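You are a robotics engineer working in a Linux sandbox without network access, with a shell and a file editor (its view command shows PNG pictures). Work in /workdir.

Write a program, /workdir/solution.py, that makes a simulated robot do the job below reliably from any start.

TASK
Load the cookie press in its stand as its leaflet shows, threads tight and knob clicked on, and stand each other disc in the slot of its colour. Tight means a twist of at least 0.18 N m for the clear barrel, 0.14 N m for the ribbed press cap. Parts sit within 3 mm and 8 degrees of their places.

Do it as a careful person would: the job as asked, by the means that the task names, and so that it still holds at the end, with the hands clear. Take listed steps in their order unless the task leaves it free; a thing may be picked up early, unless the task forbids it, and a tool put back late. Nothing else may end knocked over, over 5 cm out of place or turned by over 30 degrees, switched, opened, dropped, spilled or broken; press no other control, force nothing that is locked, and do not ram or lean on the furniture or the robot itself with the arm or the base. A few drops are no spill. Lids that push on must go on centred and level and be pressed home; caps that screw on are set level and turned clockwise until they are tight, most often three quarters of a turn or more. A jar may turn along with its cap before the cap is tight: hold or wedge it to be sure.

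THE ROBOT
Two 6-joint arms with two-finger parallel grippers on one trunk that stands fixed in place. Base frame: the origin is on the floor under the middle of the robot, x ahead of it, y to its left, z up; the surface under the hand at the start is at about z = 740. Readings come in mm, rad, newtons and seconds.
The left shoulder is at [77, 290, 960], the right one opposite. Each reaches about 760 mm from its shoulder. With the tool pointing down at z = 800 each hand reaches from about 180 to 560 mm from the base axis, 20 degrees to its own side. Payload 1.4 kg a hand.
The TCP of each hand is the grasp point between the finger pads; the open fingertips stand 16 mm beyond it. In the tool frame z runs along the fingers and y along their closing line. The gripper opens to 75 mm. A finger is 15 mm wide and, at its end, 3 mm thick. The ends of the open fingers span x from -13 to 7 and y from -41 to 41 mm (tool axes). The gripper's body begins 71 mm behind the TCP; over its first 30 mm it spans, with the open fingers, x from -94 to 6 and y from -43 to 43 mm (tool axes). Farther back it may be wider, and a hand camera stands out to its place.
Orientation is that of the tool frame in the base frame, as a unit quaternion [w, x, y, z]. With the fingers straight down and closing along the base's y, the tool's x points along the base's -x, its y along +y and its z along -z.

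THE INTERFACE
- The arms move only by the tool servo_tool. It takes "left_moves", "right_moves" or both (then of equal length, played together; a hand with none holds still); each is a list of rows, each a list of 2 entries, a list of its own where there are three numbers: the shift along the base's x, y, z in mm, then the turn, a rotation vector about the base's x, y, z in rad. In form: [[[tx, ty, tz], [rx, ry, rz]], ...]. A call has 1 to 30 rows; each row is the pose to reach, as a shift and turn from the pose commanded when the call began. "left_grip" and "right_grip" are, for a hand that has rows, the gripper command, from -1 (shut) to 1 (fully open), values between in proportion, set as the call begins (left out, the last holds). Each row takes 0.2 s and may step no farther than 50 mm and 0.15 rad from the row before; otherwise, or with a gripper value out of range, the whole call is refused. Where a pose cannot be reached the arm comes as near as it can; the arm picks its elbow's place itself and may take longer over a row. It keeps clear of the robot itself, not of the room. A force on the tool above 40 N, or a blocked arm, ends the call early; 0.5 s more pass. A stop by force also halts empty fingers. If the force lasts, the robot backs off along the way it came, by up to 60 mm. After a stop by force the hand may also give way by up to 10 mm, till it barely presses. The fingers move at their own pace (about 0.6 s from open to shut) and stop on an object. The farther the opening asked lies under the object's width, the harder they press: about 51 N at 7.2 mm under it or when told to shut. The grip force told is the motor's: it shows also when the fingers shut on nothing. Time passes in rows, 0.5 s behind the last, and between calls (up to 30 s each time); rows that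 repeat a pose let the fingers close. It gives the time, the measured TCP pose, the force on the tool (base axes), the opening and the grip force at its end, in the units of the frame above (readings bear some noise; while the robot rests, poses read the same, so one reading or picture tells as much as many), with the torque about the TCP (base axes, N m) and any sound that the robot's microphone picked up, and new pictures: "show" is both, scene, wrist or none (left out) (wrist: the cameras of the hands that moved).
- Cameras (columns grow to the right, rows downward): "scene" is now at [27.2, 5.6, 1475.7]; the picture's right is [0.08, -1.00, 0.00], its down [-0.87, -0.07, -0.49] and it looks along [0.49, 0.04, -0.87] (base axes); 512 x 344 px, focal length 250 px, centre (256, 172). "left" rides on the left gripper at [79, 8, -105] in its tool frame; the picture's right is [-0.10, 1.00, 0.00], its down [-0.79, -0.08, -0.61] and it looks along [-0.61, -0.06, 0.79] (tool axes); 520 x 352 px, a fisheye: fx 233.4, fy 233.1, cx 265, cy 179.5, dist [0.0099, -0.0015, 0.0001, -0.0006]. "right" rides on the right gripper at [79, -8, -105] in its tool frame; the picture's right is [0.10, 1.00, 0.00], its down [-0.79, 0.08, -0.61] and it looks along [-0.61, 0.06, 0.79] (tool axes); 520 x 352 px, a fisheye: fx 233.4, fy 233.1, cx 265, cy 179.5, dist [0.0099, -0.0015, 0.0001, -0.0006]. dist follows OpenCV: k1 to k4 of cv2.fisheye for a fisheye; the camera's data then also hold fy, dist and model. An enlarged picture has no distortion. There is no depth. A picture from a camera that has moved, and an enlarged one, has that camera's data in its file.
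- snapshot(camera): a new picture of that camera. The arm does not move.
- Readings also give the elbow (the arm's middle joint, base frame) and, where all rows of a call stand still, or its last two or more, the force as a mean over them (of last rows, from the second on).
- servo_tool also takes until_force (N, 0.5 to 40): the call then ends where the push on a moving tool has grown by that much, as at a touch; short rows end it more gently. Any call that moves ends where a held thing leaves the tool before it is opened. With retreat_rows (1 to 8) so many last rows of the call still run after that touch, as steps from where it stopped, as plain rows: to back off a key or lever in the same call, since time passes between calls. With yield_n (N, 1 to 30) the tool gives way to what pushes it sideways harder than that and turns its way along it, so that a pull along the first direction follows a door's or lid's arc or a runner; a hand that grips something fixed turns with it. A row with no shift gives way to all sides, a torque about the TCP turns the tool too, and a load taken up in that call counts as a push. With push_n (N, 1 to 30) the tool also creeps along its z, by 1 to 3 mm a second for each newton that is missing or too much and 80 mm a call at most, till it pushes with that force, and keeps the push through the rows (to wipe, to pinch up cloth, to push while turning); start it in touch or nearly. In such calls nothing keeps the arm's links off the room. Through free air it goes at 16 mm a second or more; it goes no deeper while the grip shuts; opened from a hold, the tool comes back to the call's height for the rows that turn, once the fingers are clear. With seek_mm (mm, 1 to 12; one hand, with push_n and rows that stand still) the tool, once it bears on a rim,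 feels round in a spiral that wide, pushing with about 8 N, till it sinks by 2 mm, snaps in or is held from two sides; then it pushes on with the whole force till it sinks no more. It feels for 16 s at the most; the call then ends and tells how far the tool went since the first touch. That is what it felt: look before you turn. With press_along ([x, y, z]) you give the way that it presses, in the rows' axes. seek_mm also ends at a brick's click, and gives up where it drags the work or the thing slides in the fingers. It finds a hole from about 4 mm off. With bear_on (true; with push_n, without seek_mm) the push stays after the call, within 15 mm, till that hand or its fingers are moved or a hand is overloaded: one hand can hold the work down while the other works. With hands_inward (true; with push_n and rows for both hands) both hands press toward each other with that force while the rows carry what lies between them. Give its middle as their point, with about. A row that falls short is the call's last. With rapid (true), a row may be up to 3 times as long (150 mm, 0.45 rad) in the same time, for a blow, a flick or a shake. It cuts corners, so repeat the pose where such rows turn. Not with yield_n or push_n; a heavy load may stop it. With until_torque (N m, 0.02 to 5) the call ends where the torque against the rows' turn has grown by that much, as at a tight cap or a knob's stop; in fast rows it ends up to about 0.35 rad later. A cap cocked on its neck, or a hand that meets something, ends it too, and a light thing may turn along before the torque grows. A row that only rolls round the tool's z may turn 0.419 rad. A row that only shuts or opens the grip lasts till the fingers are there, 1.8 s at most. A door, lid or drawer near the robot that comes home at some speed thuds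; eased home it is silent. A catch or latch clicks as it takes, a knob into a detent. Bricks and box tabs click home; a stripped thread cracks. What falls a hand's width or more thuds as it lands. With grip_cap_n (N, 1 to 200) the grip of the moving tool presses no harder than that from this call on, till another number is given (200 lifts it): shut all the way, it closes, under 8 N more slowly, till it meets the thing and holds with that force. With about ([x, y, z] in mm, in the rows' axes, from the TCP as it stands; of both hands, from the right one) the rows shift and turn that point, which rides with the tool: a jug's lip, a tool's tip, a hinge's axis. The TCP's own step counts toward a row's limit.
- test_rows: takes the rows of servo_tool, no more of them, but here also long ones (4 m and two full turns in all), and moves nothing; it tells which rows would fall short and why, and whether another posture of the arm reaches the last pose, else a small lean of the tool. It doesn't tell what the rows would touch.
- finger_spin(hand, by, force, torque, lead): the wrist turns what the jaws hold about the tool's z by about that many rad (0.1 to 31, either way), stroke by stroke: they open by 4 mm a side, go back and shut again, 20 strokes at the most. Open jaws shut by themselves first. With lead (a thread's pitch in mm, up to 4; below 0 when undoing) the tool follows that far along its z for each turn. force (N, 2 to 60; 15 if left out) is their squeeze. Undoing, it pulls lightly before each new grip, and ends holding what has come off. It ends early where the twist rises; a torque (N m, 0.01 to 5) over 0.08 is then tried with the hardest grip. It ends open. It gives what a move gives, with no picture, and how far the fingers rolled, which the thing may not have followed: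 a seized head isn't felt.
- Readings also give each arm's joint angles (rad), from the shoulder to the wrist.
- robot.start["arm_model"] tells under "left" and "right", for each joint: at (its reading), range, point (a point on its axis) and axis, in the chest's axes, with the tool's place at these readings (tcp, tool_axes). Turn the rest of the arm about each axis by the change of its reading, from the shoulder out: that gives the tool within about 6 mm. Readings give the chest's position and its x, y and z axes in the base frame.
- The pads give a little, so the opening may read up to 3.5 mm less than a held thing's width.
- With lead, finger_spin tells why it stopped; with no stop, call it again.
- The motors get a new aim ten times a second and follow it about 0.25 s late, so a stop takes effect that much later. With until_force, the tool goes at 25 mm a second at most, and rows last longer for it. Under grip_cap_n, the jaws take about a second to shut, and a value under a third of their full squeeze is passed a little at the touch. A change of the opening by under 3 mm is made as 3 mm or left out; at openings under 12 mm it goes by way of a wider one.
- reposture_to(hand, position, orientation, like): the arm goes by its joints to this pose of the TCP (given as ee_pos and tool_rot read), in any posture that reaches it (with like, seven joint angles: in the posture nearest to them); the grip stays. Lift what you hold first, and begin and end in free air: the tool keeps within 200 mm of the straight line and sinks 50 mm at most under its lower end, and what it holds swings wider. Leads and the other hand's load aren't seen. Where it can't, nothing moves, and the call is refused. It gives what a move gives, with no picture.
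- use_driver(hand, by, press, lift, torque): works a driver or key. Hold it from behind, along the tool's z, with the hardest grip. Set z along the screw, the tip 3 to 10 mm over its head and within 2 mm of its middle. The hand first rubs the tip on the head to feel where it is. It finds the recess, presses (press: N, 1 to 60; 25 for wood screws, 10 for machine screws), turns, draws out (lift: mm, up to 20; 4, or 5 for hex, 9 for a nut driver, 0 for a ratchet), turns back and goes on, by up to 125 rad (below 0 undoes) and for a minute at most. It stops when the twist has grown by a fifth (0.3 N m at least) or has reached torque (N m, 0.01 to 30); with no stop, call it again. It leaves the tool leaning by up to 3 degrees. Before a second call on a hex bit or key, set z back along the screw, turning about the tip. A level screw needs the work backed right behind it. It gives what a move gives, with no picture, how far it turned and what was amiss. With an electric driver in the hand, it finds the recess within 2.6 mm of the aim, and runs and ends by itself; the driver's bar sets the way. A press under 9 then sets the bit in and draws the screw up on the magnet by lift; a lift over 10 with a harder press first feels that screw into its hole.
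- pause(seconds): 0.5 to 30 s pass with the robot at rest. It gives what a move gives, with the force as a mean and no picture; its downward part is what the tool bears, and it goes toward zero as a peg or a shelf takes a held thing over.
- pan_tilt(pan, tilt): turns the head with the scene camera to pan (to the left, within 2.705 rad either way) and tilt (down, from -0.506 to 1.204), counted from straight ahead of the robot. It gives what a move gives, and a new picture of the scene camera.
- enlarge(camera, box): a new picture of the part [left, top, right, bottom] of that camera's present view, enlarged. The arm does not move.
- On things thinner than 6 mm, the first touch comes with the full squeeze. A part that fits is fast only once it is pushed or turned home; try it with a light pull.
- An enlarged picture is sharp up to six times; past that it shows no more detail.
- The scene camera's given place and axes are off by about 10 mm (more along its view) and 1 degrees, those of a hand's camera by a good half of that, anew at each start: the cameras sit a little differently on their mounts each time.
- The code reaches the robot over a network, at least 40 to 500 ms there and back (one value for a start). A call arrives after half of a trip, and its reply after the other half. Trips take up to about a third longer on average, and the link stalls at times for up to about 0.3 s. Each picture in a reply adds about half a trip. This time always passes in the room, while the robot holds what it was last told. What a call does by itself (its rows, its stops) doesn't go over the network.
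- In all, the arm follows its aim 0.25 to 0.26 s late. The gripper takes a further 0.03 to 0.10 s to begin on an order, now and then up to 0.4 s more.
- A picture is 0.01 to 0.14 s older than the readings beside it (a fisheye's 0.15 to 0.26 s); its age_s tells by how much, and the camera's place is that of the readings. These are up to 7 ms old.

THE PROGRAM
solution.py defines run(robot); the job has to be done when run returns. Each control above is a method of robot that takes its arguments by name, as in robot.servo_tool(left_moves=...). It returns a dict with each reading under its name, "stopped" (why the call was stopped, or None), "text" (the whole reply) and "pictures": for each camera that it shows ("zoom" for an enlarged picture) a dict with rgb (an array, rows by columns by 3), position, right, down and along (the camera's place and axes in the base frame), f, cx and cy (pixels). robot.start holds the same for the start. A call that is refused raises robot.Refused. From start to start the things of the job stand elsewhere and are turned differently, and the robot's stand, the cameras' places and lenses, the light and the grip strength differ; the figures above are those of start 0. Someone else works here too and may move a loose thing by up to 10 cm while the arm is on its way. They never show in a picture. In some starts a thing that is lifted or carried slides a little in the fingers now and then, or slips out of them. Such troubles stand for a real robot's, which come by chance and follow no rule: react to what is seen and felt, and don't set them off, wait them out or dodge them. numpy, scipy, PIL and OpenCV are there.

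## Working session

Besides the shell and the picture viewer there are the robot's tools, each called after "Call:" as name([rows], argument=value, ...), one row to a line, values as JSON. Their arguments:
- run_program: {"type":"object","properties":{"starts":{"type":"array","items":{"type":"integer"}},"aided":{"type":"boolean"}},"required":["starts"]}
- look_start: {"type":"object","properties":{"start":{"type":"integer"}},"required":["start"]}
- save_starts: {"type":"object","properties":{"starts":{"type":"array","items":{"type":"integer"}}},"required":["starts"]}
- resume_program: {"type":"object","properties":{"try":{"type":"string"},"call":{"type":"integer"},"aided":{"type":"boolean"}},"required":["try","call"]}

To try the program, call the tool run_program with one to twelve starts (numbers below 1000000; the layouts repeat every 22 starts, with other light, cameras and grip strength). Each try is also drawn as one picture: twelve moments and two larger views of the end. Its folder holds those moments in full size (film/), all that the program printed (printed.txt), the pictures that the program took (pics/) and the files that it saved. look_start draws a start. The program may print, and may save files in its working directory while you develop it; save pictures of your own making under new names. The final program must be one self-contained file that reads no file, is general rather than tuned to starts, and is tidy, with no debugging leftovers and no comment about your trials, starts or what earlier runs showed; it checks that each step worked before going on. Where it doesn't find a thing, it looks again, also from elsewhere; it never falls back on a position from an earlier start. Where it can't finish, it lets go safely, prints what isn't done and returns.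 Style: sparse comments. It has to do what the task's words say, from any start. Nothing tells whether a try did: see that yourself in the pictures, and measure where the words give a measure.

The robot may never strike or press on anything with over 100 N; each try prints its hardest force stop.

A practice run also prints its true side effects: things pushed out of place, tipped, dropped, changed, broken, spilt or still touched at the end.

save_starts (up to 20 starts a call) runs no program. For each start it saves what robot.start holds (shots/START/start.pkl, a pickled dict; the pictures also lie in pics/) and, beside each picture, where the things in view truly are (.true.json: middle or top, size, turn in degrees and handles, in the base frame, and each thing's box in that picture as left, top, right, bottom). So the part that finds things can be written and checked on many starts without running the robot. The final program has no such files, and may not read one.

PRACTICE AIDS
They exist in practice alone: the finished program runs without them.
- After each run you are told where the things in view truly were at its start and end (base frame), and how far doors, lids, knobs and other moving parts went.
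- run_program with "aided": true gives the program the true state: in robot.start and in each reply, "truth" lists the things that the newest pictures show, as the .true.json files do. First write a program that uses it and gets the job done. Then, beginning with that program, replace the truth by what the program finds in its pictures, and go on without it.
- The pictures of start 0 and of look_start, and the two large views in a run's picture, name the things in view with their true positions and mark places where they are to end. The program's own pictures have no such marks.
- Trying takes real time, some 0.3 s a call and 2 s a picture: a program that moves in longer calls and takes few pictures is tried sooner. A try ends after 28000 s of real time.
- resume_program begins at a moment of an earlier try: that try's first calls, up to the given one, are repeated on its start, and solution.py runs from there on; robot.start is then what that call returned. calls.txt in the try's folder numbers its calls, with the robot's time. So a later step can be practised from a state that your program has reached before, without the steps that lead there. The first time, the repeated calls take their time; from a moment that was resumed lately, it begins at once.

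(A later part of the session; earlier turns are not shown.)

View /tmp/a.png

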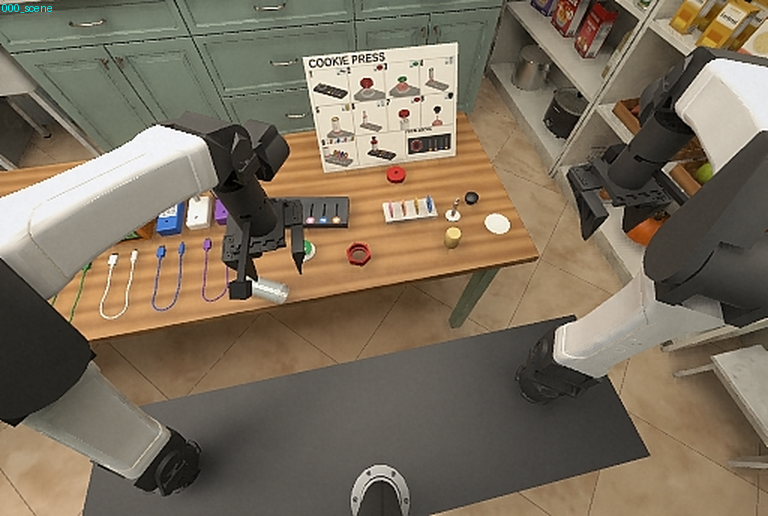

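```bash
cd /workdir && ls && wc -l src/*.py dev/*.py && cat dev/env
```

```text
dev
pics
runs
shots
solution.py
src
start0
   335 src/arm.py
    44 src/cam.py
   230 src/fit.py
   485 src/job.py
    89 src/kin.py
   139 src/plan.py
   183 src/shape.py
   396 src/survey.py
   279 src/world.py
    13 dev/b1.py
    27 dev/b2.py
    25 dev/b3.py
    33 dev/backlash.py
    13 dev/brief.py
    58 dev/bundle.py
    46 dev/dahl.py
    56 dev/devjob.py
    28 dev/err.py
    15 dev/events.py
    24 dev/fing.py
    13 dev/fric.py
    15 dev/fric2.py
    27 dev/joints.py
    17 dev/kin0.py
    34 dev/lagfit.py
    14 dev/mont.py
    23 dev/pl0.py
    26 dev/reach.py
    19 dev/rec.py
    20 dev/rect.py
    15 dev/refit.py
    10 dev/sol_main.py
    61 dev/standfit.py
    22 dev/stiff.py
     5 dev/sub.py
    14 dev/sv0.py
    39 dev/sv1.py
    30 dev/sv2.py
    25 dev/sv3.py
    14 dev/sv4.py
    16 dev/truth.py
    21 dev/tw.py
    32 dev/x0.py
    31 dev/x1.py
  3061 total
```

```bash
cd /workdir && cat src/job.py
```

```text
from plan import *


PADS = np.array([0.0, 0.0, 10.0])


def lifted(T, h):
    return pose(h * UP) @ T


class Job:
    def __init__(self, robot):
        self.robot, self.belief = robot, Belief()
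        self.world = World(self.belief)
        self.survey = Survey(robot, self.world)
        self.arms = [Arm(robot, side, self.belief) for side in ('left', 'right')]
        self.taken = None

    def note(self, *words, **things):
        pass

    # moving about

    def travel(self, arm, goal, opening=None):
        """Takes the arm to a pose, or to joint readings, around whatever stands in the way."""
        parking = goal.ndim == 1
        for other in self.arms:
            if other is not arm and not parking:
                self.park(other)
        arm.aim()
        points = self.world.obstacles(*(arm.load or ())[:1])
        stops = route(arm, goal if parking else arm.joints(goal)[0], max(arm.width, opening or 0), points, arm.load)
        if stops is None:
            raise Trouble('no free way for the arm')
        arm.parked = False
        self.must(arm.swing(stops, grip=opening, hold=int(not parking)))

    def must(self, reply):
        if reply['stopped']:
            raise Trouble(reply['stopped'])
        return reply

    def park(self, arm):
        if not arm.parked:
            self.travel(arm, np.array([arm.sign * 1.2, -0.25, 0.3, -0.12, 0, 0]))
            arm.parked = True

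    def look_around(self):
        for arm in self.arms:
            self.park(arm)
        self.survey.shoot()
        self.survey.read(*(arm.load[0] for arm in self.arms if arm.load))
        self.note('survey', {p.name: p.T is not None and p.centre().round().tolist() for p in self.world.parts.values() if not p.home})

    def start(self):
        for arm in self.arms:
            arm.find_fingers()
            self.must(arm.swing([np.array([arm.sign * 1.2, -0.25, 0.3, -0.12, 0, 0])]))
            arm.parked = True
        self.look_around()
        for arm in self.arms:
            for turn in (-40, 40):
                self.travel(arm, self.viewpoint(arm, apply(self.belief.stand(), DECK * UP), turn))
                view = arm.wide()
                self.see_stand(arm, view, radius=45)
            arm.palette = Palette(view, self.survey.palette)
        self.survey.read()

    def viewpoint(self, arm, target, turn):
        d = target - SH[arm.side]
        yaw = np.degrees(np.arctan2(d[1], d[0])) + turn
        poses = [pose(target - R @ (arm.mount[:3, 3] + reach * ry(0.2) @ arm.mount[:3, 2]), R)
                 for reach in (290, 340, 400, 470) for tilt in (0, 15, 30) for R in (hand(yaw, tilt), hand(yaw - turn / 2, tilt))]
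        points = self.world.obstacles()
        costs = [pose_cost(arm, lifted(T, -35), 75, points, 35) + 0.15 * i for i, T in enumerate(poses)]
        if not np.isfinite(min(costs)):
            raise Trouble('no place to look from')
        return poses[int(np.argmin(costs))]

    # looking with the hand

    def blocks(self, arm, *leave):
        held = placed(arm.tool() @ arm.load[1], arm.load[0].cover) if arm.load and arm.load[0] not in leave else []
        near = [s for p in self.world.parts.values() if p.T is not None and p not in leave
                and np.linalg.norm(p.centre() - arm.tool()[:3, 3]) < 260 for s in placed(p.T, p.cover)]
        return arm.blocks() + held + near

    def around(self, seat):
        return apply(self.belief.stand(), spokes(8) * (42 if seat[2, 2] > 0.5 else 55) + seat[:3, 3] * [1, 1, 0] + 28 * UP)

    def see_stand(self, arm, view, radius=None):
        """Finds the stand, with the parts that sit fast in it, and so learns the arm's errors too."""
        self.belief.loosen_stand(0.3, 0.15)
        fast = [p for p in self.world.parts.values() if p.home and p.name in ('nozzle ring', 'clear barrel', 'press cap')]
        shape = Group([(self.survey.stand_shape, pose())] + [(p.shape, p.seat) for p in fast])
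        blocks = self.blocks(arm, *fast)
        guess = self.belief.stand()
        for last in (False, True):
            prior, update = self.belief.sight(arm.camera, self.belief.stand, np.zeros((6, 6)))
            fix = search(shape, view, guess, prior, blocks, radius)
            self.note('stand', fix=fix, shape=shape, view=view, blocks=blocks, was=guess, prior=prior, arm=arm)
            if fix.support > 0.6 or last:
                break
            self.belief.touched(arm.side)
            self.belief.loosen_stand(2, 1)
        if fix.support < 0.4 or fix.count < 20:
            raise Trouble('the stand is not where it was')
        update(fix)
        view.T = arm.camera()
        self.world.settle()

    def see_part(self, arm, part, unsure=7.0):
        """Finds a resting part from close by."""
        view = arm.close_up(np.vstack([apply(part.T, part.body) + 2.5 * unsure * u for u in spokes(4)]))
        guess, blocks, lies = part.T, self.blocks(arm, part), abs(part.T[2, 2]) < 0.5
        others = swivelled(guess, part.centre(), (-8, 8) if unsure > 3 and (len(part.likes) == 6 or lies) else ())
        if lies and part.name == 'clear barrel':
            shape, prior = barrel_outline(), spread(unsure, 0.3, 0.3, unsure)
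            fix = search(shape, view, guess, prior, blocks, others=others, rough=True)
            found = fix.T
        else:
            lean = 5.0 if part.name == 'dough log' else 0.3
            prior, update = self.belief.sight(arm.camera, lambda x: guess, spread(unsure, 0.3 + lean / 4 + unsure / 10, lean, unsure))
            shape = part.shape
            fix = search(shape, view, guess, prior, blocks, others=others)
            found = update(fix) if fix.support > 0.3 else None
        self.note(part.name, fix=fix, shape=shape, view=view, blocks=blocks, was=guess, prior=prior, arm=arm)
        if fix.support <= 0.3:
            raise Trouble(f'the {part.name} is not where it was')
        part.T = found

    def see_spare(self, arm, part):
        """Finds a disc by the holder that it stands in, and makes sure of its colour."""
        world, guess = self.world, self.world.holder
        view = arm.close_up(apply(guess, box((-105, 105), (-42, 42), (0, 50))))
        blocks = self.blocks(arm)
        prior, update = self.belief.sight(arm.camera, lambda x: guess, spread(12, 1, 0.2, 4))
        fix = search(self.survey.holder_shape, view, guess, prior, blocks, 20, [guess @ pose((x, 0, 0)) for x in (-36, 36)])
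        self.note('holder', fix=fix, shape=self.survey.holder_shape, view=view, blocks=blocks, was=guess, prior=prior, arm=arm)
        if fix.support < 0.4:
            raise Trouble('the holder is not where it was')
        world.holder = update(fix)
        world.settle()
        view.T = arm.camera()
        self.note('hue', rim_hue(arm.palette, view, part.T))
        if not suits(part.name, rim_hue(arm.palette, view, part.T)):
            for inmate in list(world.pockets.values()):
                world.unseat(inmate)
            self.survey.fill_pockets(lambda T: rim_hue(arm.palette, view, T))
            raise Trouble(f'the {part.name} is not where it was')

    def see_ends(self, part):
        """Tells the top of the lying barrel from its foot."""
        points, looks = self.world.obstacles(), []
        for arm in self.arms:
            turns = [hand(yaw, tilt) for yaw in range(-120, 121, 10) for tilt in (-12, 0, 12)]
            poses = [pose(part.centre() - R @ arm.mount[:3, 3] - 215 * sight, R) for R in turns
                     for sight in [R @ ry(0.35) @ arm.mount[:3, 2]] if abs(sight @ part.T[:3, 2]) < 0.13]
            looks.append((*best_pose(arm, poses, 75, points, 10), arm))
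        _, T, arm = min(looks, key=lambda look: look[0])
        if T is not None:
            self.travel(arm, T, 75)
            self.see_part(arm, part)
            score = uprightness(part, *(arm.close_up(apply(S, cylinder(24, -4, 12))) for S in (part.T, part.T @ part.flip)))
            self.note('ends', score, part.T[:3, 2])
            if score < 0:
                part.T = part.T @ part.flip
        part.ends_known = True

    def see_load(self, arm, view):
        """Finds how the part sits in the fingers."""
        part, H = arm.load
        T, blocks = arm.tool() @ H, arm.blocks()
        both = np.kron(np.eye(2), arm.tool()[:3, :3])
        tight = both @ np.diag(np.array([0.7, 0.4, 0.7, *np.radians([0.5, 0.8, 0.5])])**2) @ both.T
        fix = refine(part.shape, [view], T, tight, blocks, (2, 1.2, 0.8, 0.5, 0.5), plain=True)
        free = search(part.shape, view, T, spread(3, 3, 3, 5), blocks, plain=True,
                      others=swivelled(T, T[:3, 3], (-6, 6) if len(part.likes) == 6 else ()))
        if free.count > 1.08 * fix.count + 2:
            self.note('slid', fix.count, free.count)
            fix = free
        self.note('held ' + part.name, fix=fix, shape=part.shape, view=view, blocks=blocks, was=T)
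        if fix.support > 0.35:
            arm.load = part, inv(arm.tool()) @ fix.T

    def inspect(self, arm, part, seat):
        """Whether the part just let go sits in its seat."""
        part.T = self.belief.stand() @ seat
        view = arm.close_up(np.vstack([apply(part.T, part.body), self.around(seat)]))
        self.see_stand(arm, view)
        T = self.belief.stand() @ seat
        blocks = arm.blocks() + placed(self.belief.stand(), self.survey.stand_shape.solids)
        blocks += [s for p in self.world.parts.values() if p.seat is not None and p is not part for s in placed(p.T, p.shape.solids)]
        fix = search(part.shape, view, T, spread(1.5, 4, 4, 3), blocks)
        self.note('seated ' + part.name, fix=fix, shape=part.shape, view=view, blocks=blocks, was=T, arm=arm)
        if part.name == 'tree disc':
            face, wall = (tone_share(arm.palette, view, apply(T, P), blocks, 'green')
                          for P in (spokes(48) * 21 + 3 * UP, np.vstack([spokes(48) * 24.5 + z * UP for z in (8, 11, 14)])))
            self.note('green', face, wall, tone_share(arm.palette, view, apply(T, spokes(48) * 25.8 + 14.5 * UP), blocks, 'green'))
            return face > 0.5
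        if part.name in HUES and not suits(part.name, rim_hue(arm.palette, view, T)):
            part.T = None
            return False
        if fix.support > 0.5 and abs(between(T, fix.T)[2]) > 2.8:
            part.T = fix.T
            return False
        return True

    # taking and leaving

    def grasp(self, part, option):
        """Shuts the fingers on a resting part; gives up early if it lies otherwise than the plan took it to."""
        arm, grip = option.arm, option.grip

        def tool():
            return part.T @ option.like @ grip.G

        planned, rise = tool(), rise_over(part, part.T, tool())
        self.travel(arm, lifted(planned, rise), opening_for(grip))
        if part.seat is not None:
            self.see_stand(arm, arm.close_up(self.around(part.seat)))
        elif part in self.world.pockets.values():
            self.see_spare(arm, part)
        else:
            self.see_part(arm, part)
        if np.linalg.norm(between(planned, tool()) * [1, 1, 1, 80, 80, 80]) > 16:
            return False
        self.must(arm.go(lifted(tool(), rise - 16), step=9, hold=1))
        arm.trim(PADS, apply(tool(), PADS), 2, 3)
        self.must(arm.go(tool(), step=7, hold=2))
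        if part.name == 'tree disc':
            self.see_part(arm, part, 1.0)
        for _ in range(4):
            if abs(between(tool(), arm.tool())[2]) > (0.9 if part.name == 'tree disc' else 2):
                self.must(arm.go(lifted(tool(), 12), hold=1))
                self.must(arm.go(tool(), step=5, hold=2))
        arm.relax()
        arm.trim(PADS, apply(tool(), PADS), 1.2, 4)
        self.note('at grasp', between(tool(), arm.tool()))
        arm.grip(0, grip_cap_n=part.force)
        self.note('gripped', arm.width, arm.reply[arm.side + '_grasp_force'], between(tool(), arm.tool()))
        if not grip.holds(arm.width):
            arm.grip(opening_for(grip), grip_cap_n=200)
            raise Trouble(f'the fingers missed the {part.name}')
        centre = pose(grip.G[:3, 3] * [0, 0, 1] if grip.kind != 'faces' else grip.G[:3, 3])
        wanted = inv(grip.G) @ centre
        off = between(wanted, inv(arm.tool()) @ part.T @ option.like @ centre) * [1, 0, 1, 0, 1, 0]
        arm.load, self.taken = (part, nudge(wanted, off) @ inv(centre)), option
        return True

    def lift(self, arm):
        part, H = arm.load
        rise = rise_over(part, arm.tool() @ H, arm.tool())
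        if part.seat is not None:
            rise = max(rise, seat_of(self.world, part)[1] + 10)
        self.world.unseat(part)
        self.belief.touched(arm.side)
        self.must(arm.go(lifted(arm.tool(), 8), lifted(arm.tool(), rise + 4), step=14))

    def let_go(self, arm, grip, rise, hold_still=False):
        part, H = arm.load
        part.T, arm.load = arm.tool() @ H, None
        if not hold_still:
            self.must(arm.relax())
        self.must(arm.grip(opening_for(grip), grip_cap_n=200))
        self.must(arm.go(lifted(arm.tool(), max(rise, rise_over(part, part.T, arm.tool()))), hold=1))
        self.belief.touched(arm.side)

    def set_down(self, option, T):
        arm, part = option.arm, option.arm.load[0]

        def tool(h):
            return lifted(T @ option.like @ inv(arm.load[1]), h)

        self.travel(arm, tool(25))
        self.see_load(arm, arm.close_up(apply(arm.tool() @ arm.load[1], part.body)))
        self.must(arm.go(tool(7), hold=1))
        self.must(arm.go(tool(-3), step=3, hold=1, free=False))
        self.note('set down', between(tool(0), arm.tool()))
        self.let_go(arm, option.grip, 20)
        part.T = pose((part.centre() - part.centre(T)) * [1, 1, 0]) @ T

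    def insert(self, option, slot):
        """Brings the held part into its seat, as far as it goes with a push."""
        arm, part = option.arm, option.arm.load[0]
        seat, entry = seat_of(self.world, part, slot)
        short = SHORT.get(part.name, 0)

        def tool(h):
            return lifted(self.belief.stand() @ seat @ option.like @ inv(arm.load[1]), h)

        def look():
            view = arm.close_up(np.vstack([self.around(seat), apply(arm.tool() @ arm.load[1], part.body)]))
            if option.grip.kind != 'faces':
                self.see_load(arm, view)
            self.see_stand(arm, view)

        def gap():
            return apply(arm.tool(), foot())[2] - apply(tool(0), foot())[2]

        def foot():
            body = apply(arm.tool() @ arm.load[1], part.body)
            return apply(inv(arm.tool()), body[body[:, 2] < body[:, 2].min() + 3].mean(0))

        def poised():
            q = arm.joints(tool(entry))[0]
            q[1] += 8 / jacobian(arm.side, q)[2, 1]
            return arm.tool_at(q)

        self.travel(arm, tool(entry + 28))
        look()
        for shift in np.vstack([np.zeros((2, 3)), 1.3 * spokes(3), 2.2 * spokes(5, 1)]):
            self.must(arm.go(poised(), step=7, hold=2))
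            look()
            miss = arm.trim(foot(), apply(tool(entry), foot()) + shift, 0.5, 6, dipping=True)
            self.note('poised', miss, between(tool(entry), arm.tool()))
            self.must(arm.dip(foot(), apply(tool(entry), foot())[2] - (3 if entry - short < 3 else 8)))
            self.note('dipped', between(tool(entry), arm.tool()), arm.reply[arm.side + '_force'])
            self.belief.touched(arm.side)
            if entry - short < 3 or gap() < entry - 2.2:
                break
            self.must(arm.go(tool(entry + 24)))
        else:
            raise Trouble(f'the {part.name} does not go in')
        if part.name == 'tree disc':
            look()
            miss = arm.trim(foot(), apply(tool(short), foot()), 0.4, 8)
            self.note('trimmed', miss, between(tool(short), arm.tool()), arm.reply[arm.side + '_force'])
        else:
            self.must(arm.go(tool(short), step=6, hold=1, free=False))
            self.note('down', between(tool(short), arm.tool()), arm.reply[arm.side + '_force'], sounds(arm.reply))
        if part.name not in SHORT:
            self.must(arm.follow([arm.joints(tool(max(gap() - 3, 0)))[0]] * 2, press=(0, 3), hold=2))
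            self.note('pressed', between(tool(short), arm.tool()), arm.reply[arm.side + '_force'], sounds(arm.reply))
        part.seat = seat

    def click(self, option, part):
        """Pushes the knob on, harder and harder, till it is heard to snap."""
        arm = option.arm
        q = arm.joints(self.belief.stand() @ part.seat @ option.like @ inv(arm.load[1]))[0]
        for force in (6, 12, 18, 24, 30):
            reply = self.must(arm.follow([q] * 2, press=(force - 3, force), hold=2))
            self.note('pressed', force, between(arm.tool_at(q), arm.tool()), arm.reply[arm.side + '_force'], sounds(reply))
            if 'heard' in reply['text']:
                return True
        return False

    def twist(self, arm, axis, wanted):
        """Winds the wrist up against the thread; whether it bore this twist over the joints' friction."""
        before, start = arm.tool(), arm.aim()
        about = apply(arm.read @ inv(before), axis)
        for angle in np.arange(0.05, 0.24, 0.02):
            reply = self.must(arm.send([pose(about, rot(-angle * arm.to_read(UP))) @ pose(-about) @ start] * 3))
            lever = (arm.tool()[:3, 3] - axis) / 1000
            torque = (reply[arm.side + '_wrist_torque'] + np.cross(lever, reply[arm.side + '_force']))[2] - 0.12
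            self.note('twist', angle, torque, between(before, arm.tool()))
            if torque >= wanted:
                return True
        return False

    def screw(self, option, part, degrees):
        """Turns the part stroke by stroke, clockwise or, below zero, back. Gives the turn at which it came tight."""
        arm, grip, H = option.arm, option.grip, option.arm.load[1]
        T = self.belief.stand() @ part.seat @ option.like
        first, last = stroke_range(arm, part, grip, lifted(T, 11), self.world.obstacles(part))[::int(np.sign(degrees))]
        self.note('strokes', first, last)

        def state():
            now = inv(T) @ arm.tool() @ H
            return np.degrees(np.arctan2(now[1, 0], now[0, 0])) * T[2, 2], now[2, 3] * T[2, 2]

        def turn(to, step):
            angle, h = state()
            angles = np.linspace(angle, to, int(abs(to - angle) / step) + 2)[1:]
            return [arm.joints(lifted(S @ inv(H), h))[0] for S in swivelled(T, T[:3, 3], angles)]

        turned = 0
        for _ in range(40):
            start = state()[0]
            reply = arm.follow(turn(last, 6.5), **(dict(press=4, until_torque=0.25) if degrees > 0 else {}))
            self.note('stroke', between(T, arm.tool() @ H), reply['stopped'], 100 * np.array(reply[arm.side + '_wrist_torque']), reply[arm.side + '_force'], sounds(reply))
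            tight = degrees > 0 and reply['stopped'] and self.twist(arm, T[:3, 3], TWIST[part.name] + 0.18)
            turned += abs(state()[0] - start)
            if tight or turned > abs(degrees):
                return turned if tight else None
            if abs(state()[0] - last) < 15:
                arm.send([fk(arm.side, arm.q)[0]] * 2, grip=opening_for(grip) - 6, grip_cap_n=200)
                self.must(arm.follow(turn(first, 7.8)))
                arm.grip(0, grip_cap_n=part.force)

    def fasten(self, option, slot):
        """Screws or clicks the part that is held in its seat, lets it go and checks on it."""
        arm, part = option.arm, option.arm.load[0]
        seat, fast = part.seat, True
        if part.name in TWIST and self.screw(option, part, 1350) is None:
            self.lift(arm)
            if part.name == 'clear barrel':
                arm.load, part.ends_known = (part, arm.load[1] @ part.flip), True
                self.taken.grip = min(part.grips, key=lambda g: np.abs(g.G - part.flip @ option.grip.G).max())
            raise Trouble(f'the thread of the {part.name} does not take')
        if part.name == 'palm knob':
            fast = self.click(option, part)
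        self.let_go(arm, option.grip, 20, part.name in SHORT)
        part.seat = None
        if not self.inspect(arm, part, seat):
            raise Trouble(f'the {part.name} is not in its seat')
        part.home, part.seat = fast and slot is None, seat
        if part.name in HUES:
            self.world.lodgers[self.world.slots[part.name] if slot is None else slot] = part
        self.world.settle()
        if not fast:
            raise Trouble('the knob has not clicked')

    # the job

    def recover(self):
        for arm in self.arms:
            if arm.load and arm.load[0].seat is not None:
                self.let_go(arm, self.taken.grip, 20)
            elif not arm.parked:
                arm.go(lifted(arm.tool(), 25), hold=3, free=False)
            if arm.load and not self.taken.grip.holds(arm.width):
                arm.load = None
        self.world.settle()
        self.look_around()

    def carry(self, part, aside):
        """Takes a part one stage nearer to being in its place."""
        arm = next((a for a in self.arms if a.load), None)
        if arm is None and part.T is None:
            raise Trouble(f'the {part.name} is not in sight')
        if arm is None and part.name == 'clear barrel' and abs(part.T[2, 2]) < 0.5 and not part.ends_known:
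            self.see_ends(part)
        move = plan_move(self.world, self.arms, part, arm and {(arm, self.taken.grip): self.taken}, aside)
        if not np.isfinite(move.cost):
            raise Trouble(f'no way to take the {part.name} to its place')
        self.note('plan', part.name, move.take.arm.side, move.take.grip.kind, move.take.grip.tilt, move.take.cost, move.leave.cost,
                  move.slot, None if move.spot is None else move.spot[:3, 3])
        if arm is None and not self.grasp(part, move.take):
            return
        if part.name in STACK and part.seat is not None:
            return self.fasten(move.take, None)
        if arm is None:
            self.lift(move.take.arm)
        if move.spot is None:
            self.insert(move.leave, move.slot)
            self.fasten(move.leave, move.slot)
        else:
            self.set_down(move.leave, move.spot)

    def place(self, part, aside=False):
        mishaps = 0
        for _ in range(14):
            if part.home or aside and part.seat is not None:
                return
            self.save(part.name)
            try:
                self.carry(part, aside)
            except Trouble as why:
                self.note('TROUBLE', why)
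                mishaps += 1
                if mishaps > 2:
                    raise
                self.recover()
        raise Trouble(f'the {part.name} does not get to its place')

    def work(self):
        world = self.world
        spares = [world.parts[name] for name in HUES]
        for part in map(world.parts.get, STACK):
            if part.name == 'clear barrel' and not part.home:
                for spare in spares:
                    if spare.seat is None and spare.T is not None and hemmed_in(world, self.arms, spare):
                        self.place(spare, aside=True)
            self.place(part)
        while spares := [p for p in spares if not p.home]:
            ready = [p for p in spares if world.slots[p.name] not in world.lodgers]
            moves = {p: plan_move(world, self.arms, p) for p in ready if p.T is not None}
            self.place(max(ready, key=lambda p: p in moves and (1 + (moves[p].slot is not None)) * np.isfinite(moves[p].cost)))
        for arm in self.arms:
            self.park(arm)


def sounds(reply):
    return [l for l in reply['text'].split('\n') if not l.startswith(('left', 'right', 'time', 'chest', 'head pan', 'stopped'))]
```

```bash
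cd /workdir && cat src/plan.py src/world.py
```

```text
from survey import *

# for each part of the press: the height of its seat above the deck, and how far above that it first meets a rim
STACK = {'nozzle ring': (0.0, 8.0), 'tree disc': (6.5, 14.5), 'clear barrel': (9.5, 11.5), 'dough log': (9.5, 95.0),
         'piston': (59.5, 45.0), 'press cap': (93.5, 33.0), 'palm knob': (126.5, 11.0)}
# parts that are let go above their seat, as the fingers can't follow them in
SHORT = {'tree disc': 14.6, 'dough log': 58.5}
TWIST = {'clear barrel': 0.18, 'press cap': 0.14}


def seat_of(world, part, slot=None):
    """A part's place in the stand's frame, and how far above it the part first meets a rim."""
    if part.name in HUES:
        return standing(SLOTS[world.slots[part.name] if slot is None else slot], 32), 14.0
    height, entry = STACK[part.name]
    return pose(SOCKET + height * UP), entry


def rise_over(part, T, tool):
    """How far to lift the tool so that its fingertips are well above the part at T."""
    return apply(T, part.body)[:, 2].max() + 26 - apply(tool, (0, 0, 15.6))[2]


class Option:
    def __init__(self, cost, arm, grip, like):
        self.cost, self.arm, self.grip, self.like = cost, arm, grip, like


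def options_at(arms, part, T, points, grips, rise=None):
    """For each arm and grip, the best way to have the part in hand at T."""
    table = {}
    for arm in arms:
        for grip in grips:
            best = Option(np.inf, arm, grip, None)
            for like in part.likes:
                tool = T @ like @ grip.G
                cost = pose_cost(arm, tool, opening_for(grip), points, rise or rise_over(part, T, tool), best.cost)
                if cost < best.cost:
                    best = Option(cost, arm, grip, like)
            if best.like is not None:
                best.cost += (min(abs(grip.tilt), 90 - abs(grip.tilt)) / 40)**2 + 0.7 * (grip.kind == 'rim')
                table[arm, grip] = best
    return table


def stroke_range(arm, part, grip, T, points):
    """The turns in degrees, either way from the part's pose T, that the hand can make with it."""
    ends = []
    for way in (1, -1):
        angle = 0
        while abs(angle) < 100 and pose_cost(arm, swivelled(T, T[:3, 3], [angle + 10 * way])[0] @ grip.G,
                                             opening_for(grip), points, 0) < 4.5:
            angle += 10 * way
        ends.append(angle)
    return ends


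def seat_options(world, arms, part, slot=None):
    seat, entry = seat_of(world, part, slot)
    short = SHORT.get(part.name, 0)
    T, points = pose((short + 11) * UP) @ world.belief.stand() @ seat, world.obstacles(part)
    table = options_at(arms, part, T, points, [g for g in part.grips if g.kind != 'side'], entry - short + 8)
    if part.name in TWIST:
        for o in table.values():
            o.cost += (70 / max(np.ptp(stroke_range(o.arm, part, o.grip, T @ o.like, points)), 10))**2
    return table


def free_spots(world, arms, part, radius):
    """A few open places on the table: one for both arms, and one nearer to each."""
    points = world.obstacles(part)
    grid = np.array([p for p in lattice((260, -420, TABLE), (600, 420, TABLE), 20)
                     if cv2.pointPolygonTest(world.table, tuple(p[:2]), True) > 55])
    room = cKDTree(points[:, :2]).query(grid[:, :2])[0] - radius
    crowding = (np.maximum(55 - room, 0) / 18)**2 + 1e3 * (room < 14)
    far = [((np.linalg.norm((grid - SH[a.side])[:, :2], axis=1) - 400) / 90)**2 for a in arms]
    spots = []
    for cost in (np.maximum(*far), np.maximum(*far), *far):
        cost = cost + crowding + sum(1e3 * (np.linalg.norm(grid - s, axis=1) < 70) for s in spots)
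        if cost.min() < 1e3:
            spots.append(grid[cost.argmin()])
    return spots


class Move:
    """One carry: to the part's seat, or to a stop on the way, which is a pose on the table or a slot of the stand."""

    def __init__(self, here, there, extra=0.0, spot=None, slot=None):
        costs = {k: here[k].cost + there[k].cost for k in here if k in there}
        best = min(costs, key=costs.get, default=None)
        self.cost, self.take, self.leave = costs.get(best, np.inf) + extra, here.get(best), there.get(best)
        self.spot, self.slot = spot, slot


def cheapest(moves):
    return min(moves, key=lambda m: m.cost, default=Move({}, {}))


def other_slots(world, part):
    return [k for k in range(4) if k not in world.lodgers and k != world.slots[part.name]]


def stops_for(world, arms, part, points, any_way):
    """Places to leave a part at on its way, each with its options there and what stopping there costs."""
    if part.name in HUES:
        owners = {world.slots[name]: world.parts[name] for name in HUES}
        return [(seat_options(world, arms, part, k), dict(slot=k, extra=3.5 + 3 * (owners[k].seat is not None)))
                for k in other_slots(world, part)]
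    rests = [pose()]
    if any_way and part.name in ('clear barrel', 'dough log'):
        rests += [pose(R=rz(a)) @ lying(part.radius) @ pose(-part.height / 2 * UP) for a in np.arange(12) * np.pi / 6]
    spots = [pose(p) @ rest for rest in rests for p in free_spots(world, arms, part, part.radius + 30 * (rest[2, 2] < 0.5))]
    return [(options_at(arms, part, T, points, part.grips), dict(spot=T, extra=3.5)) for T in spots]


def plan_move(world, arms, part, here=None, aside=False):
    """The next carry of a part; aside, it is to a stop in any case."""
    points = world.obstacles(part)
    here = here or options_at(arms, part, part.T, points, part.grips)
    there = seat_options(world, arms, part)
    best = cheapest([] if aside else [Move(here, there)])
    for any_way, bearable in ((False, 5), (True, 1e3)):
        if best.cost > bearable:
            stops = stops_for(world, arms, part, points, any_way)
            onward = [Move(stop, there).cost + kind['extra'] for stop, kind in stops]
            onward = [min(cost, *(Move(stop, other).cost + c + kind['extra'] for (other, _), c in zip(stops, onward)))
                      for (stop, kind), cost in zip(stops, onward)]
            best = cheapest([best] + [Move(here, stop, **dict(kind, extra=c)) for (stop, kind), c in zip(stops, onward)])
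    return best


def hemmed_in(world, arms, part):
    """Whether the finished press will stand in the way of taking this spare disc."""
    press = [world.parts[name] for name in STACK]
    tower = [apply(world.belief.stand() @ seat_of(world, p)[0], p.points) for p in press]
    points = world.obstacles(part, *press)
    free, later = (min((o.cost for o in options_at(arms, part, part.T, P, part.grips[:1]).values()), default=np.inf)
                   for P in (points, np.vstack([points] + tower)))
    return later > free + 2
from arm import *
from functools import lru_cache


def shell(r, z0, z1, gap=7.0):
    """Points over the side and top of an upright cylinder."""
    rings = [(r, z) for z in np.linspace(z0, z1, int((z1 - z0) / gap) + 2)] + [(a, z1) for a in np.arange(0, r - 3, gap)]
    return np.vstack([spokes(int(6.3 * a / gap) + 1) * a + z * UP for a, z in rings])


def lattice(low, high, gap):
    axes = [np.linspace(a, b, int(np.ceil((b - a) / gap)) + 1) for a, b in zip(low, high)]
    return np.stack(np.meshgrid(*axes), -1).reshape(-1, 3)


def level(T):
    return pose([*T[:2, 3], TABLE], rz(np.arctan2(T[1, 0], T[0, 0])))


FACE = np.array([(x, z) for z in np.arange(15.35, -8, -0.5)
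                 for x in np.arange(4.75, np.interp(z, [-34, 1, 15.6], [-49, -21.3, -6]), -0.5)])


class Grip:
    """A way to hold a part: the tool's pose in the part's frame, and the width between the pads."""

    def __init__(self, G, width, tilt, kind):
        self.G, self.width, self.tilt, self.kind = G, width, tilt, kind

    def holds(self, opening):
        return max(self.width - 4.5, 1) < opening < self.width + 3


def from_above(width, low, high, tilt, yaw=0):
    """The pads hold an upright part between two heights, their lowest corner at low."""
    R = hand(0, tilt)
    P = FACE[:, :1] * R[:, 0] + FACE[:, 1:] * R[:, 2]
    z = low + 0.25 - P[:, 2].min()
    touching = P[P[:, 2] + z <= min(high, low + 9)]
    return Grip(pose(R=rz(np.radians(yaw))) @ pose([-touching[:, 0].mean(), 0, z], R), width, tilt, 'above')


def from_side(width, z, tilt):
    R = hand(0, tilt)
    return Grip(pose(z * UP - R @ [-1, 0, 8], R), width, tilt, 'side')


def by_rim(tilt):
    R = hand(0, tilt)
    return Grip(pose(1.5 * UP - R @ [-0.5, 0, 11], R), 48.0, tilt, 'rim')


def by_faces(depth):
    return Grip(pose([24 - depth + 15.6, 0, 1.5], np.array([[0, 0, -1], [-1, 0, 0], [0, 1, 0]])), 3.0, 0, 'faces')


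class Part:
    def __init__(self, name, shape, radius, height, grips, force, cover=None, turns=24, either_way=False):
        self.name, self.shape, self.radius, self.height, self.force = name, shape, radius, height, force
        self.points = np.vstack([shell(*c) for c in cover or [(radius, 0, height)]])
        self.body = np.vstack([spokes(12) * radius * 1.02 + z * UP for z in (0, height)])
        self.planes = solid(self.body)
        self.cover = [drum(r + 1, a, b) for r, a, b in cover or [(radius, 0, height)]]
        self.flip = pose(height * UP, rx(np.pi))
        self.likes = [pose(R=rz(2 * np.pi * k / turns)) for k in range(turns)]
        self.grips = grips
        if either_way:
            self.likes += [S @ self.flip for S in self.likes]
        self.T = self.seat = None
        self.home = self.ends_known = False

    def centre(self, T=None):
        return apply(self.T if T is None else T, self.height / 2 * UP)


TILTS = (0, 8, 16, 24, 32, 40, 48, -12)
SPARES = {'star disc': WARM, 'heart disc': BLUE, 'fish disc': COOL, 'shell disc': WARM}


def make_parts():
    def above(width, low, high, yaw=0):
        return [from_above(width, low, high, t, yaw) for t in TILTS]

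    def aside(width, z):
        return [from_side(width, z, t) for t in (-62, -54, -46, 46, 54, 62)]

    parts = [
        Part('nozzle ring', ring_shape(), 32, 21, above(56.5, 10.5, 21, 30), 25, turns=6),
        Part('tree disc', disc_shape(GREEN), 24, 3, above(48, 0.3, 3), 12),
        Part('clear barrel', barrel_shape(), 24, 95, above(48, 74, 95) + aside(48, 66), 40),
        Part('dough log', dough_shape(), 19.5, 50, above(39, 38, 47), 4, either_way=True),
        Part('piston', piston_shape(), 20, 78, above(12, 53, 67), 25, [(20, 0, 7), (6, 7, 78)]),
        Part('press cap', cap_shape(), 29, 17, above(58, 3, 15), 40),
        Part('palm knob', knob_shape(), 19, 28, above(38, 12.5, 23.4), 40)]
    spare = [by_faces(13)] + [by_rim(t) for t in (-90, -75, -60, -45, 45, 60, 75)]
    parts += [Part(name, disc_shape(colour), 24, 3, spare, 15, turns=48, either_way=True) for name, colour in SPARES.items()]
    barrel = parts[2]
    barrel.grips += [Grip(barrel.flip @ g.G, g.width, g.tilt, g.kind) for g in barrel.grips]
    return {p.name: p for p in parts}


def box(x, y, z):
    return np.array([(a, b, c) for a in x for b in y for c in z], float)


class Hull:
    """Convex pieces, for quick distances to points."""

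    def __init__(self, pieces):
        planes = [solid(p) for p in pieces]
        self.planes, self.first = np.vstack(planes), np.cumsum([0] + [len(p) for p in planes[:-1]])
        self.corners = np.vstack(pieces)

    def distance(self, P):
        return np.maximum.reduceat(P @ self.planes[:, :3].T + self.planes[:, 3], self.first, axis=1).min(initial=99)


@lru_cache(None)
def hand_hull(width, side):
    sections = [(15.6, -6, 3), (1, -21.5, 5), (-11, -31, 7), (-34, -49, 15.5), (-71, -90, 30)]
    pieces = [np.vstack([box((back, 5), (k * width / 2, k * (width / 2 + thick)), (z,)) for z, back, thick in pair])
              for k in (-1, 1) for pair in (sections[:2], sections[1:4], sections[3:])]
    y = 8 if side == 'left' else -8
    camera = apply(pose((79, y, -105), ry(-0.66)), box((-16, 16), (-16, 16), (-29, 2)))
    return Hull(pieces + [box((-100, 12), (-52, 52), (-135, -65)), box((-85, -3), (-42, 42), (-205, -135)),
                          camera, box((0, 85), (y / 2 - 13, y / 2 + 13), (-140, -104))])


POCKETS = 36.0 * np.arange(4) - 54


def standing(x, z):
    """A disc on its rim with its middle at x and height z, facing along x."""
    return pose([x - 1.5, 0, z], ry(np.pi / 2))


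def pocket(k):
    return standing(POCKETS[k], 29)


class World:
    """Where everything is, as far as it is known."""

    def __init__(self, belief):
        self.belief, self.parts = belief, make_parts()
        self.fixtures = {'robot': np.vstack([lattice((160, -430, 760), (160, 430, 895), 15),
                                             lattice((0, -430, 895), (160, 430, 895), 20)])}
        self.stand_points = np.vstack([lattice((-140, -48, DECK), (140, 48, DECK), 8),
                                       spokes(36) * 36 + SOCKET + 8 * UP])
        self.holder = self.table = None
        self.slots, self.lodgers, self.pockets = {}, {}, {}

    def settle(self):
        """Parts that sit in the stand or the holder go along with it."""
        for part in self.parts.values():
            if part.seat is not None:
                part.T = self.belief.stand() @ part.seat
        for k, part in self.pockets.items():
            part.T = self.holder @ pocket(k)

    def unseat(self, part):
        part.T = part.seat = None
        self.lodgers, self.pockets = ({k: p for k, p in places.items() if p is not part}
                                      for places in (self.lodgers, self.pockets))

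    def obstacles(self, *leave):
        clouds = list(self.fixtures.values()) + [apply(self.belief.stand(), self.stand_points)]
        if self.holder is not None:
            clouds.append(apply(self.holder, lattice((-72, -32, 18), (72, 32, 18), 8)))
        return np.vstack(clouds + [apply(p.T, p.points) for p in self.parts.values()
                                   if p.T is not None and p not in leave])


def clearance(side, q, T, width, points, load=None):
    """Room between the obstacles and an arm whose tool is at T. load is a held part with its pose in the tool."""
    hull = hand_hull(int(width), side)
    near = points[np.abs(points - apply(T, (-20, 0, -60))).max(1) < 260]
    P = apply(inv(T), near)
    heights = apply(T, hull.corners)[:, 2] - TABLE
    room = [hull.distance(P[np.abs(P - (0, 0, -95)).max(1) < 150]), heights[hull.corners[:, 2] < -20].min()]
    if heights.min() < -0.6:
        return heights.min()
    joints = fk(side, q)[1]
    for centre in (joints[3], joints[4], 0.7 * joints[3] + 0.3 * joints[2]):
        room.append(np.linalg.norm(near - centre, axis=1).min(initial=199) - 48)
    if load is not None:
        part, H = load
        P = apply(inv(H), P)
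        P = P[np.abs(P).max(1) < 140]
        room += [(P @ part.planes[:, :3].T + part.planes[:, 3]).max(1).min(initial=99),
                 apply(T @ H, part.body)[:, 2].min() - TABLE]
    return min(room)


def strain(q, spare):
    """How awkward a posture is; infinite if it can't be taken."""
    margin = np.minimum(q - LOW, HIGH - q).min()
    if spare < 5 or margin < 0.04:
        return np.inf
    return (max(55 - spare, 0) / 25)**2 + (max(0.2 - margin, 0) / 0.12)**2 + 0.25 * q[5]**2 + 0.8 * q[4]**2


def opening_for(grip):
    return float(np.clip(grip.width + 19, 27, 75))


def pose_cost(arm, T, width, points, rise, limit=np.inf):
    """The cost of having the tool at T and of coming down to it from rise above."""
    if T[2, 2] > -0.35:
        return np.inf
    stops = [(S, *arm.joints(S, rough=True)) for S in (T, pose(rise * UP) @ T)]
    cost = max(strain(q, spare) for _, q, spare in stops) + 3 * T[2, 1]**2
    if cost >= limit:
        return np.inf
    room = min(clearance(arm.side, q, S, width, points) for S, q, _ in stops)
    return np.inf if room < 2.5 else cost + (max(13 - room, 0) / 5)**2


def best_pose(arm, poses, width, points, rise):
    best = np.inf, None
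    for T in poses:
        cost = pose_cost(arm, T, width, points, rise, best[0])
        if cost < best[0]:
            best = cost, T
    return best


def raised(arm, T, z):
    """Joint readings for the tool at height z or higher over T, drawn toward the shoulder where it must be."""
    inward = (SH[arm.side] - T[:3, 3]) * [1, 1, 0]
    for back in (0, 30, 60, 100, 150, 200):
        q, spare = arm.joints(pose(max(z - T[2, 3], 0) * UP + back * inward / np.linalg.norm(inward)) @ T, rough=True)
        q = np.clip(q, LOW + 0.04, HIGH - 0.04)
        if spare > 12:
            break
    return q


WAYS = np.vstack([UP, spokes(8), (spokes(8) + UP) * 0.7])


def route(arm, goal, width, points, load=None):
    """Joint stops that bring the arm to the goal clear of everything, or None."""
    def place(q):
        return arm.tool_at(q, rough=True)

    def room(q):
        return clearance(arm.side, q, place(q), width, points, load)

    def way_out(q):
        stops = [q]
        while room(stops[-1]) < 26 and len(stops) < 9:
            steps = [np.clip(arm.joints(pose(12 * d) @ place(stops[-1]), rough=True)[0], LOW + 0.02, HIGH - 0.02) for d in WAYS]
            stops.append(max(steps, key=room))
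        return stops

    def free(stops, wanted, slope):
        fine = [q for a, b in zip(stops, stops[1:]) for q in np.linspace(a, b, int(np.abs(b - a).max() / 0.04) + 2)[1:]]
        spots = np.array([place(q)[:3, 3] for q in fine])
        needs = np.minimum(wanted, np.minimum(*(r - 1 + slope * np.linalg.norm(spots - T[:3, 3], axis=1) for r, T in ends)))
        return all(room(fine[i]) >= needs[i] for i in np.argsort(np.arange(len(fine)) % 4, kind='stable'))

    def links(first, last):
        yield []
        for z in (830, 860, 895, 935, 980, 1030):
            a, b, middle = (raised(arm, place(q), z) for q in (first, last, (first + last) / 2))
            yield from ([middle], [a], [b], [a, b], [a, middle, b])
        rng = np.random.default_rng(0)
        for _ in range(40):
            a, b = (raised(arm, T, T[2, 3] + rng.uniform(0, 90)) for T in map(place, (first, last)))
            yield [a, np.clip((a + b) / 2 + [0, -0.5, 0, 0, 0, 0] + rng.normal(0, 0.25, 6), LOW + 0.1, HIGH - 0.1), b]

    ends = [(room(q), place(q)) for q in (arm.q, goal)]
    for escape, wanted, slope in ((False, 22, 0.2), (True, 22, 0.12), (True, 11, 0.03)):
        out, back = (way_out(q) if escape else [q] for q in (arm.q, goal))
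        for via in links(out[-1], back[-1]):
            if free(out + via + back[::-1], wanted, slope):
                return out[1:] + via + back[::-1]
    return None
```

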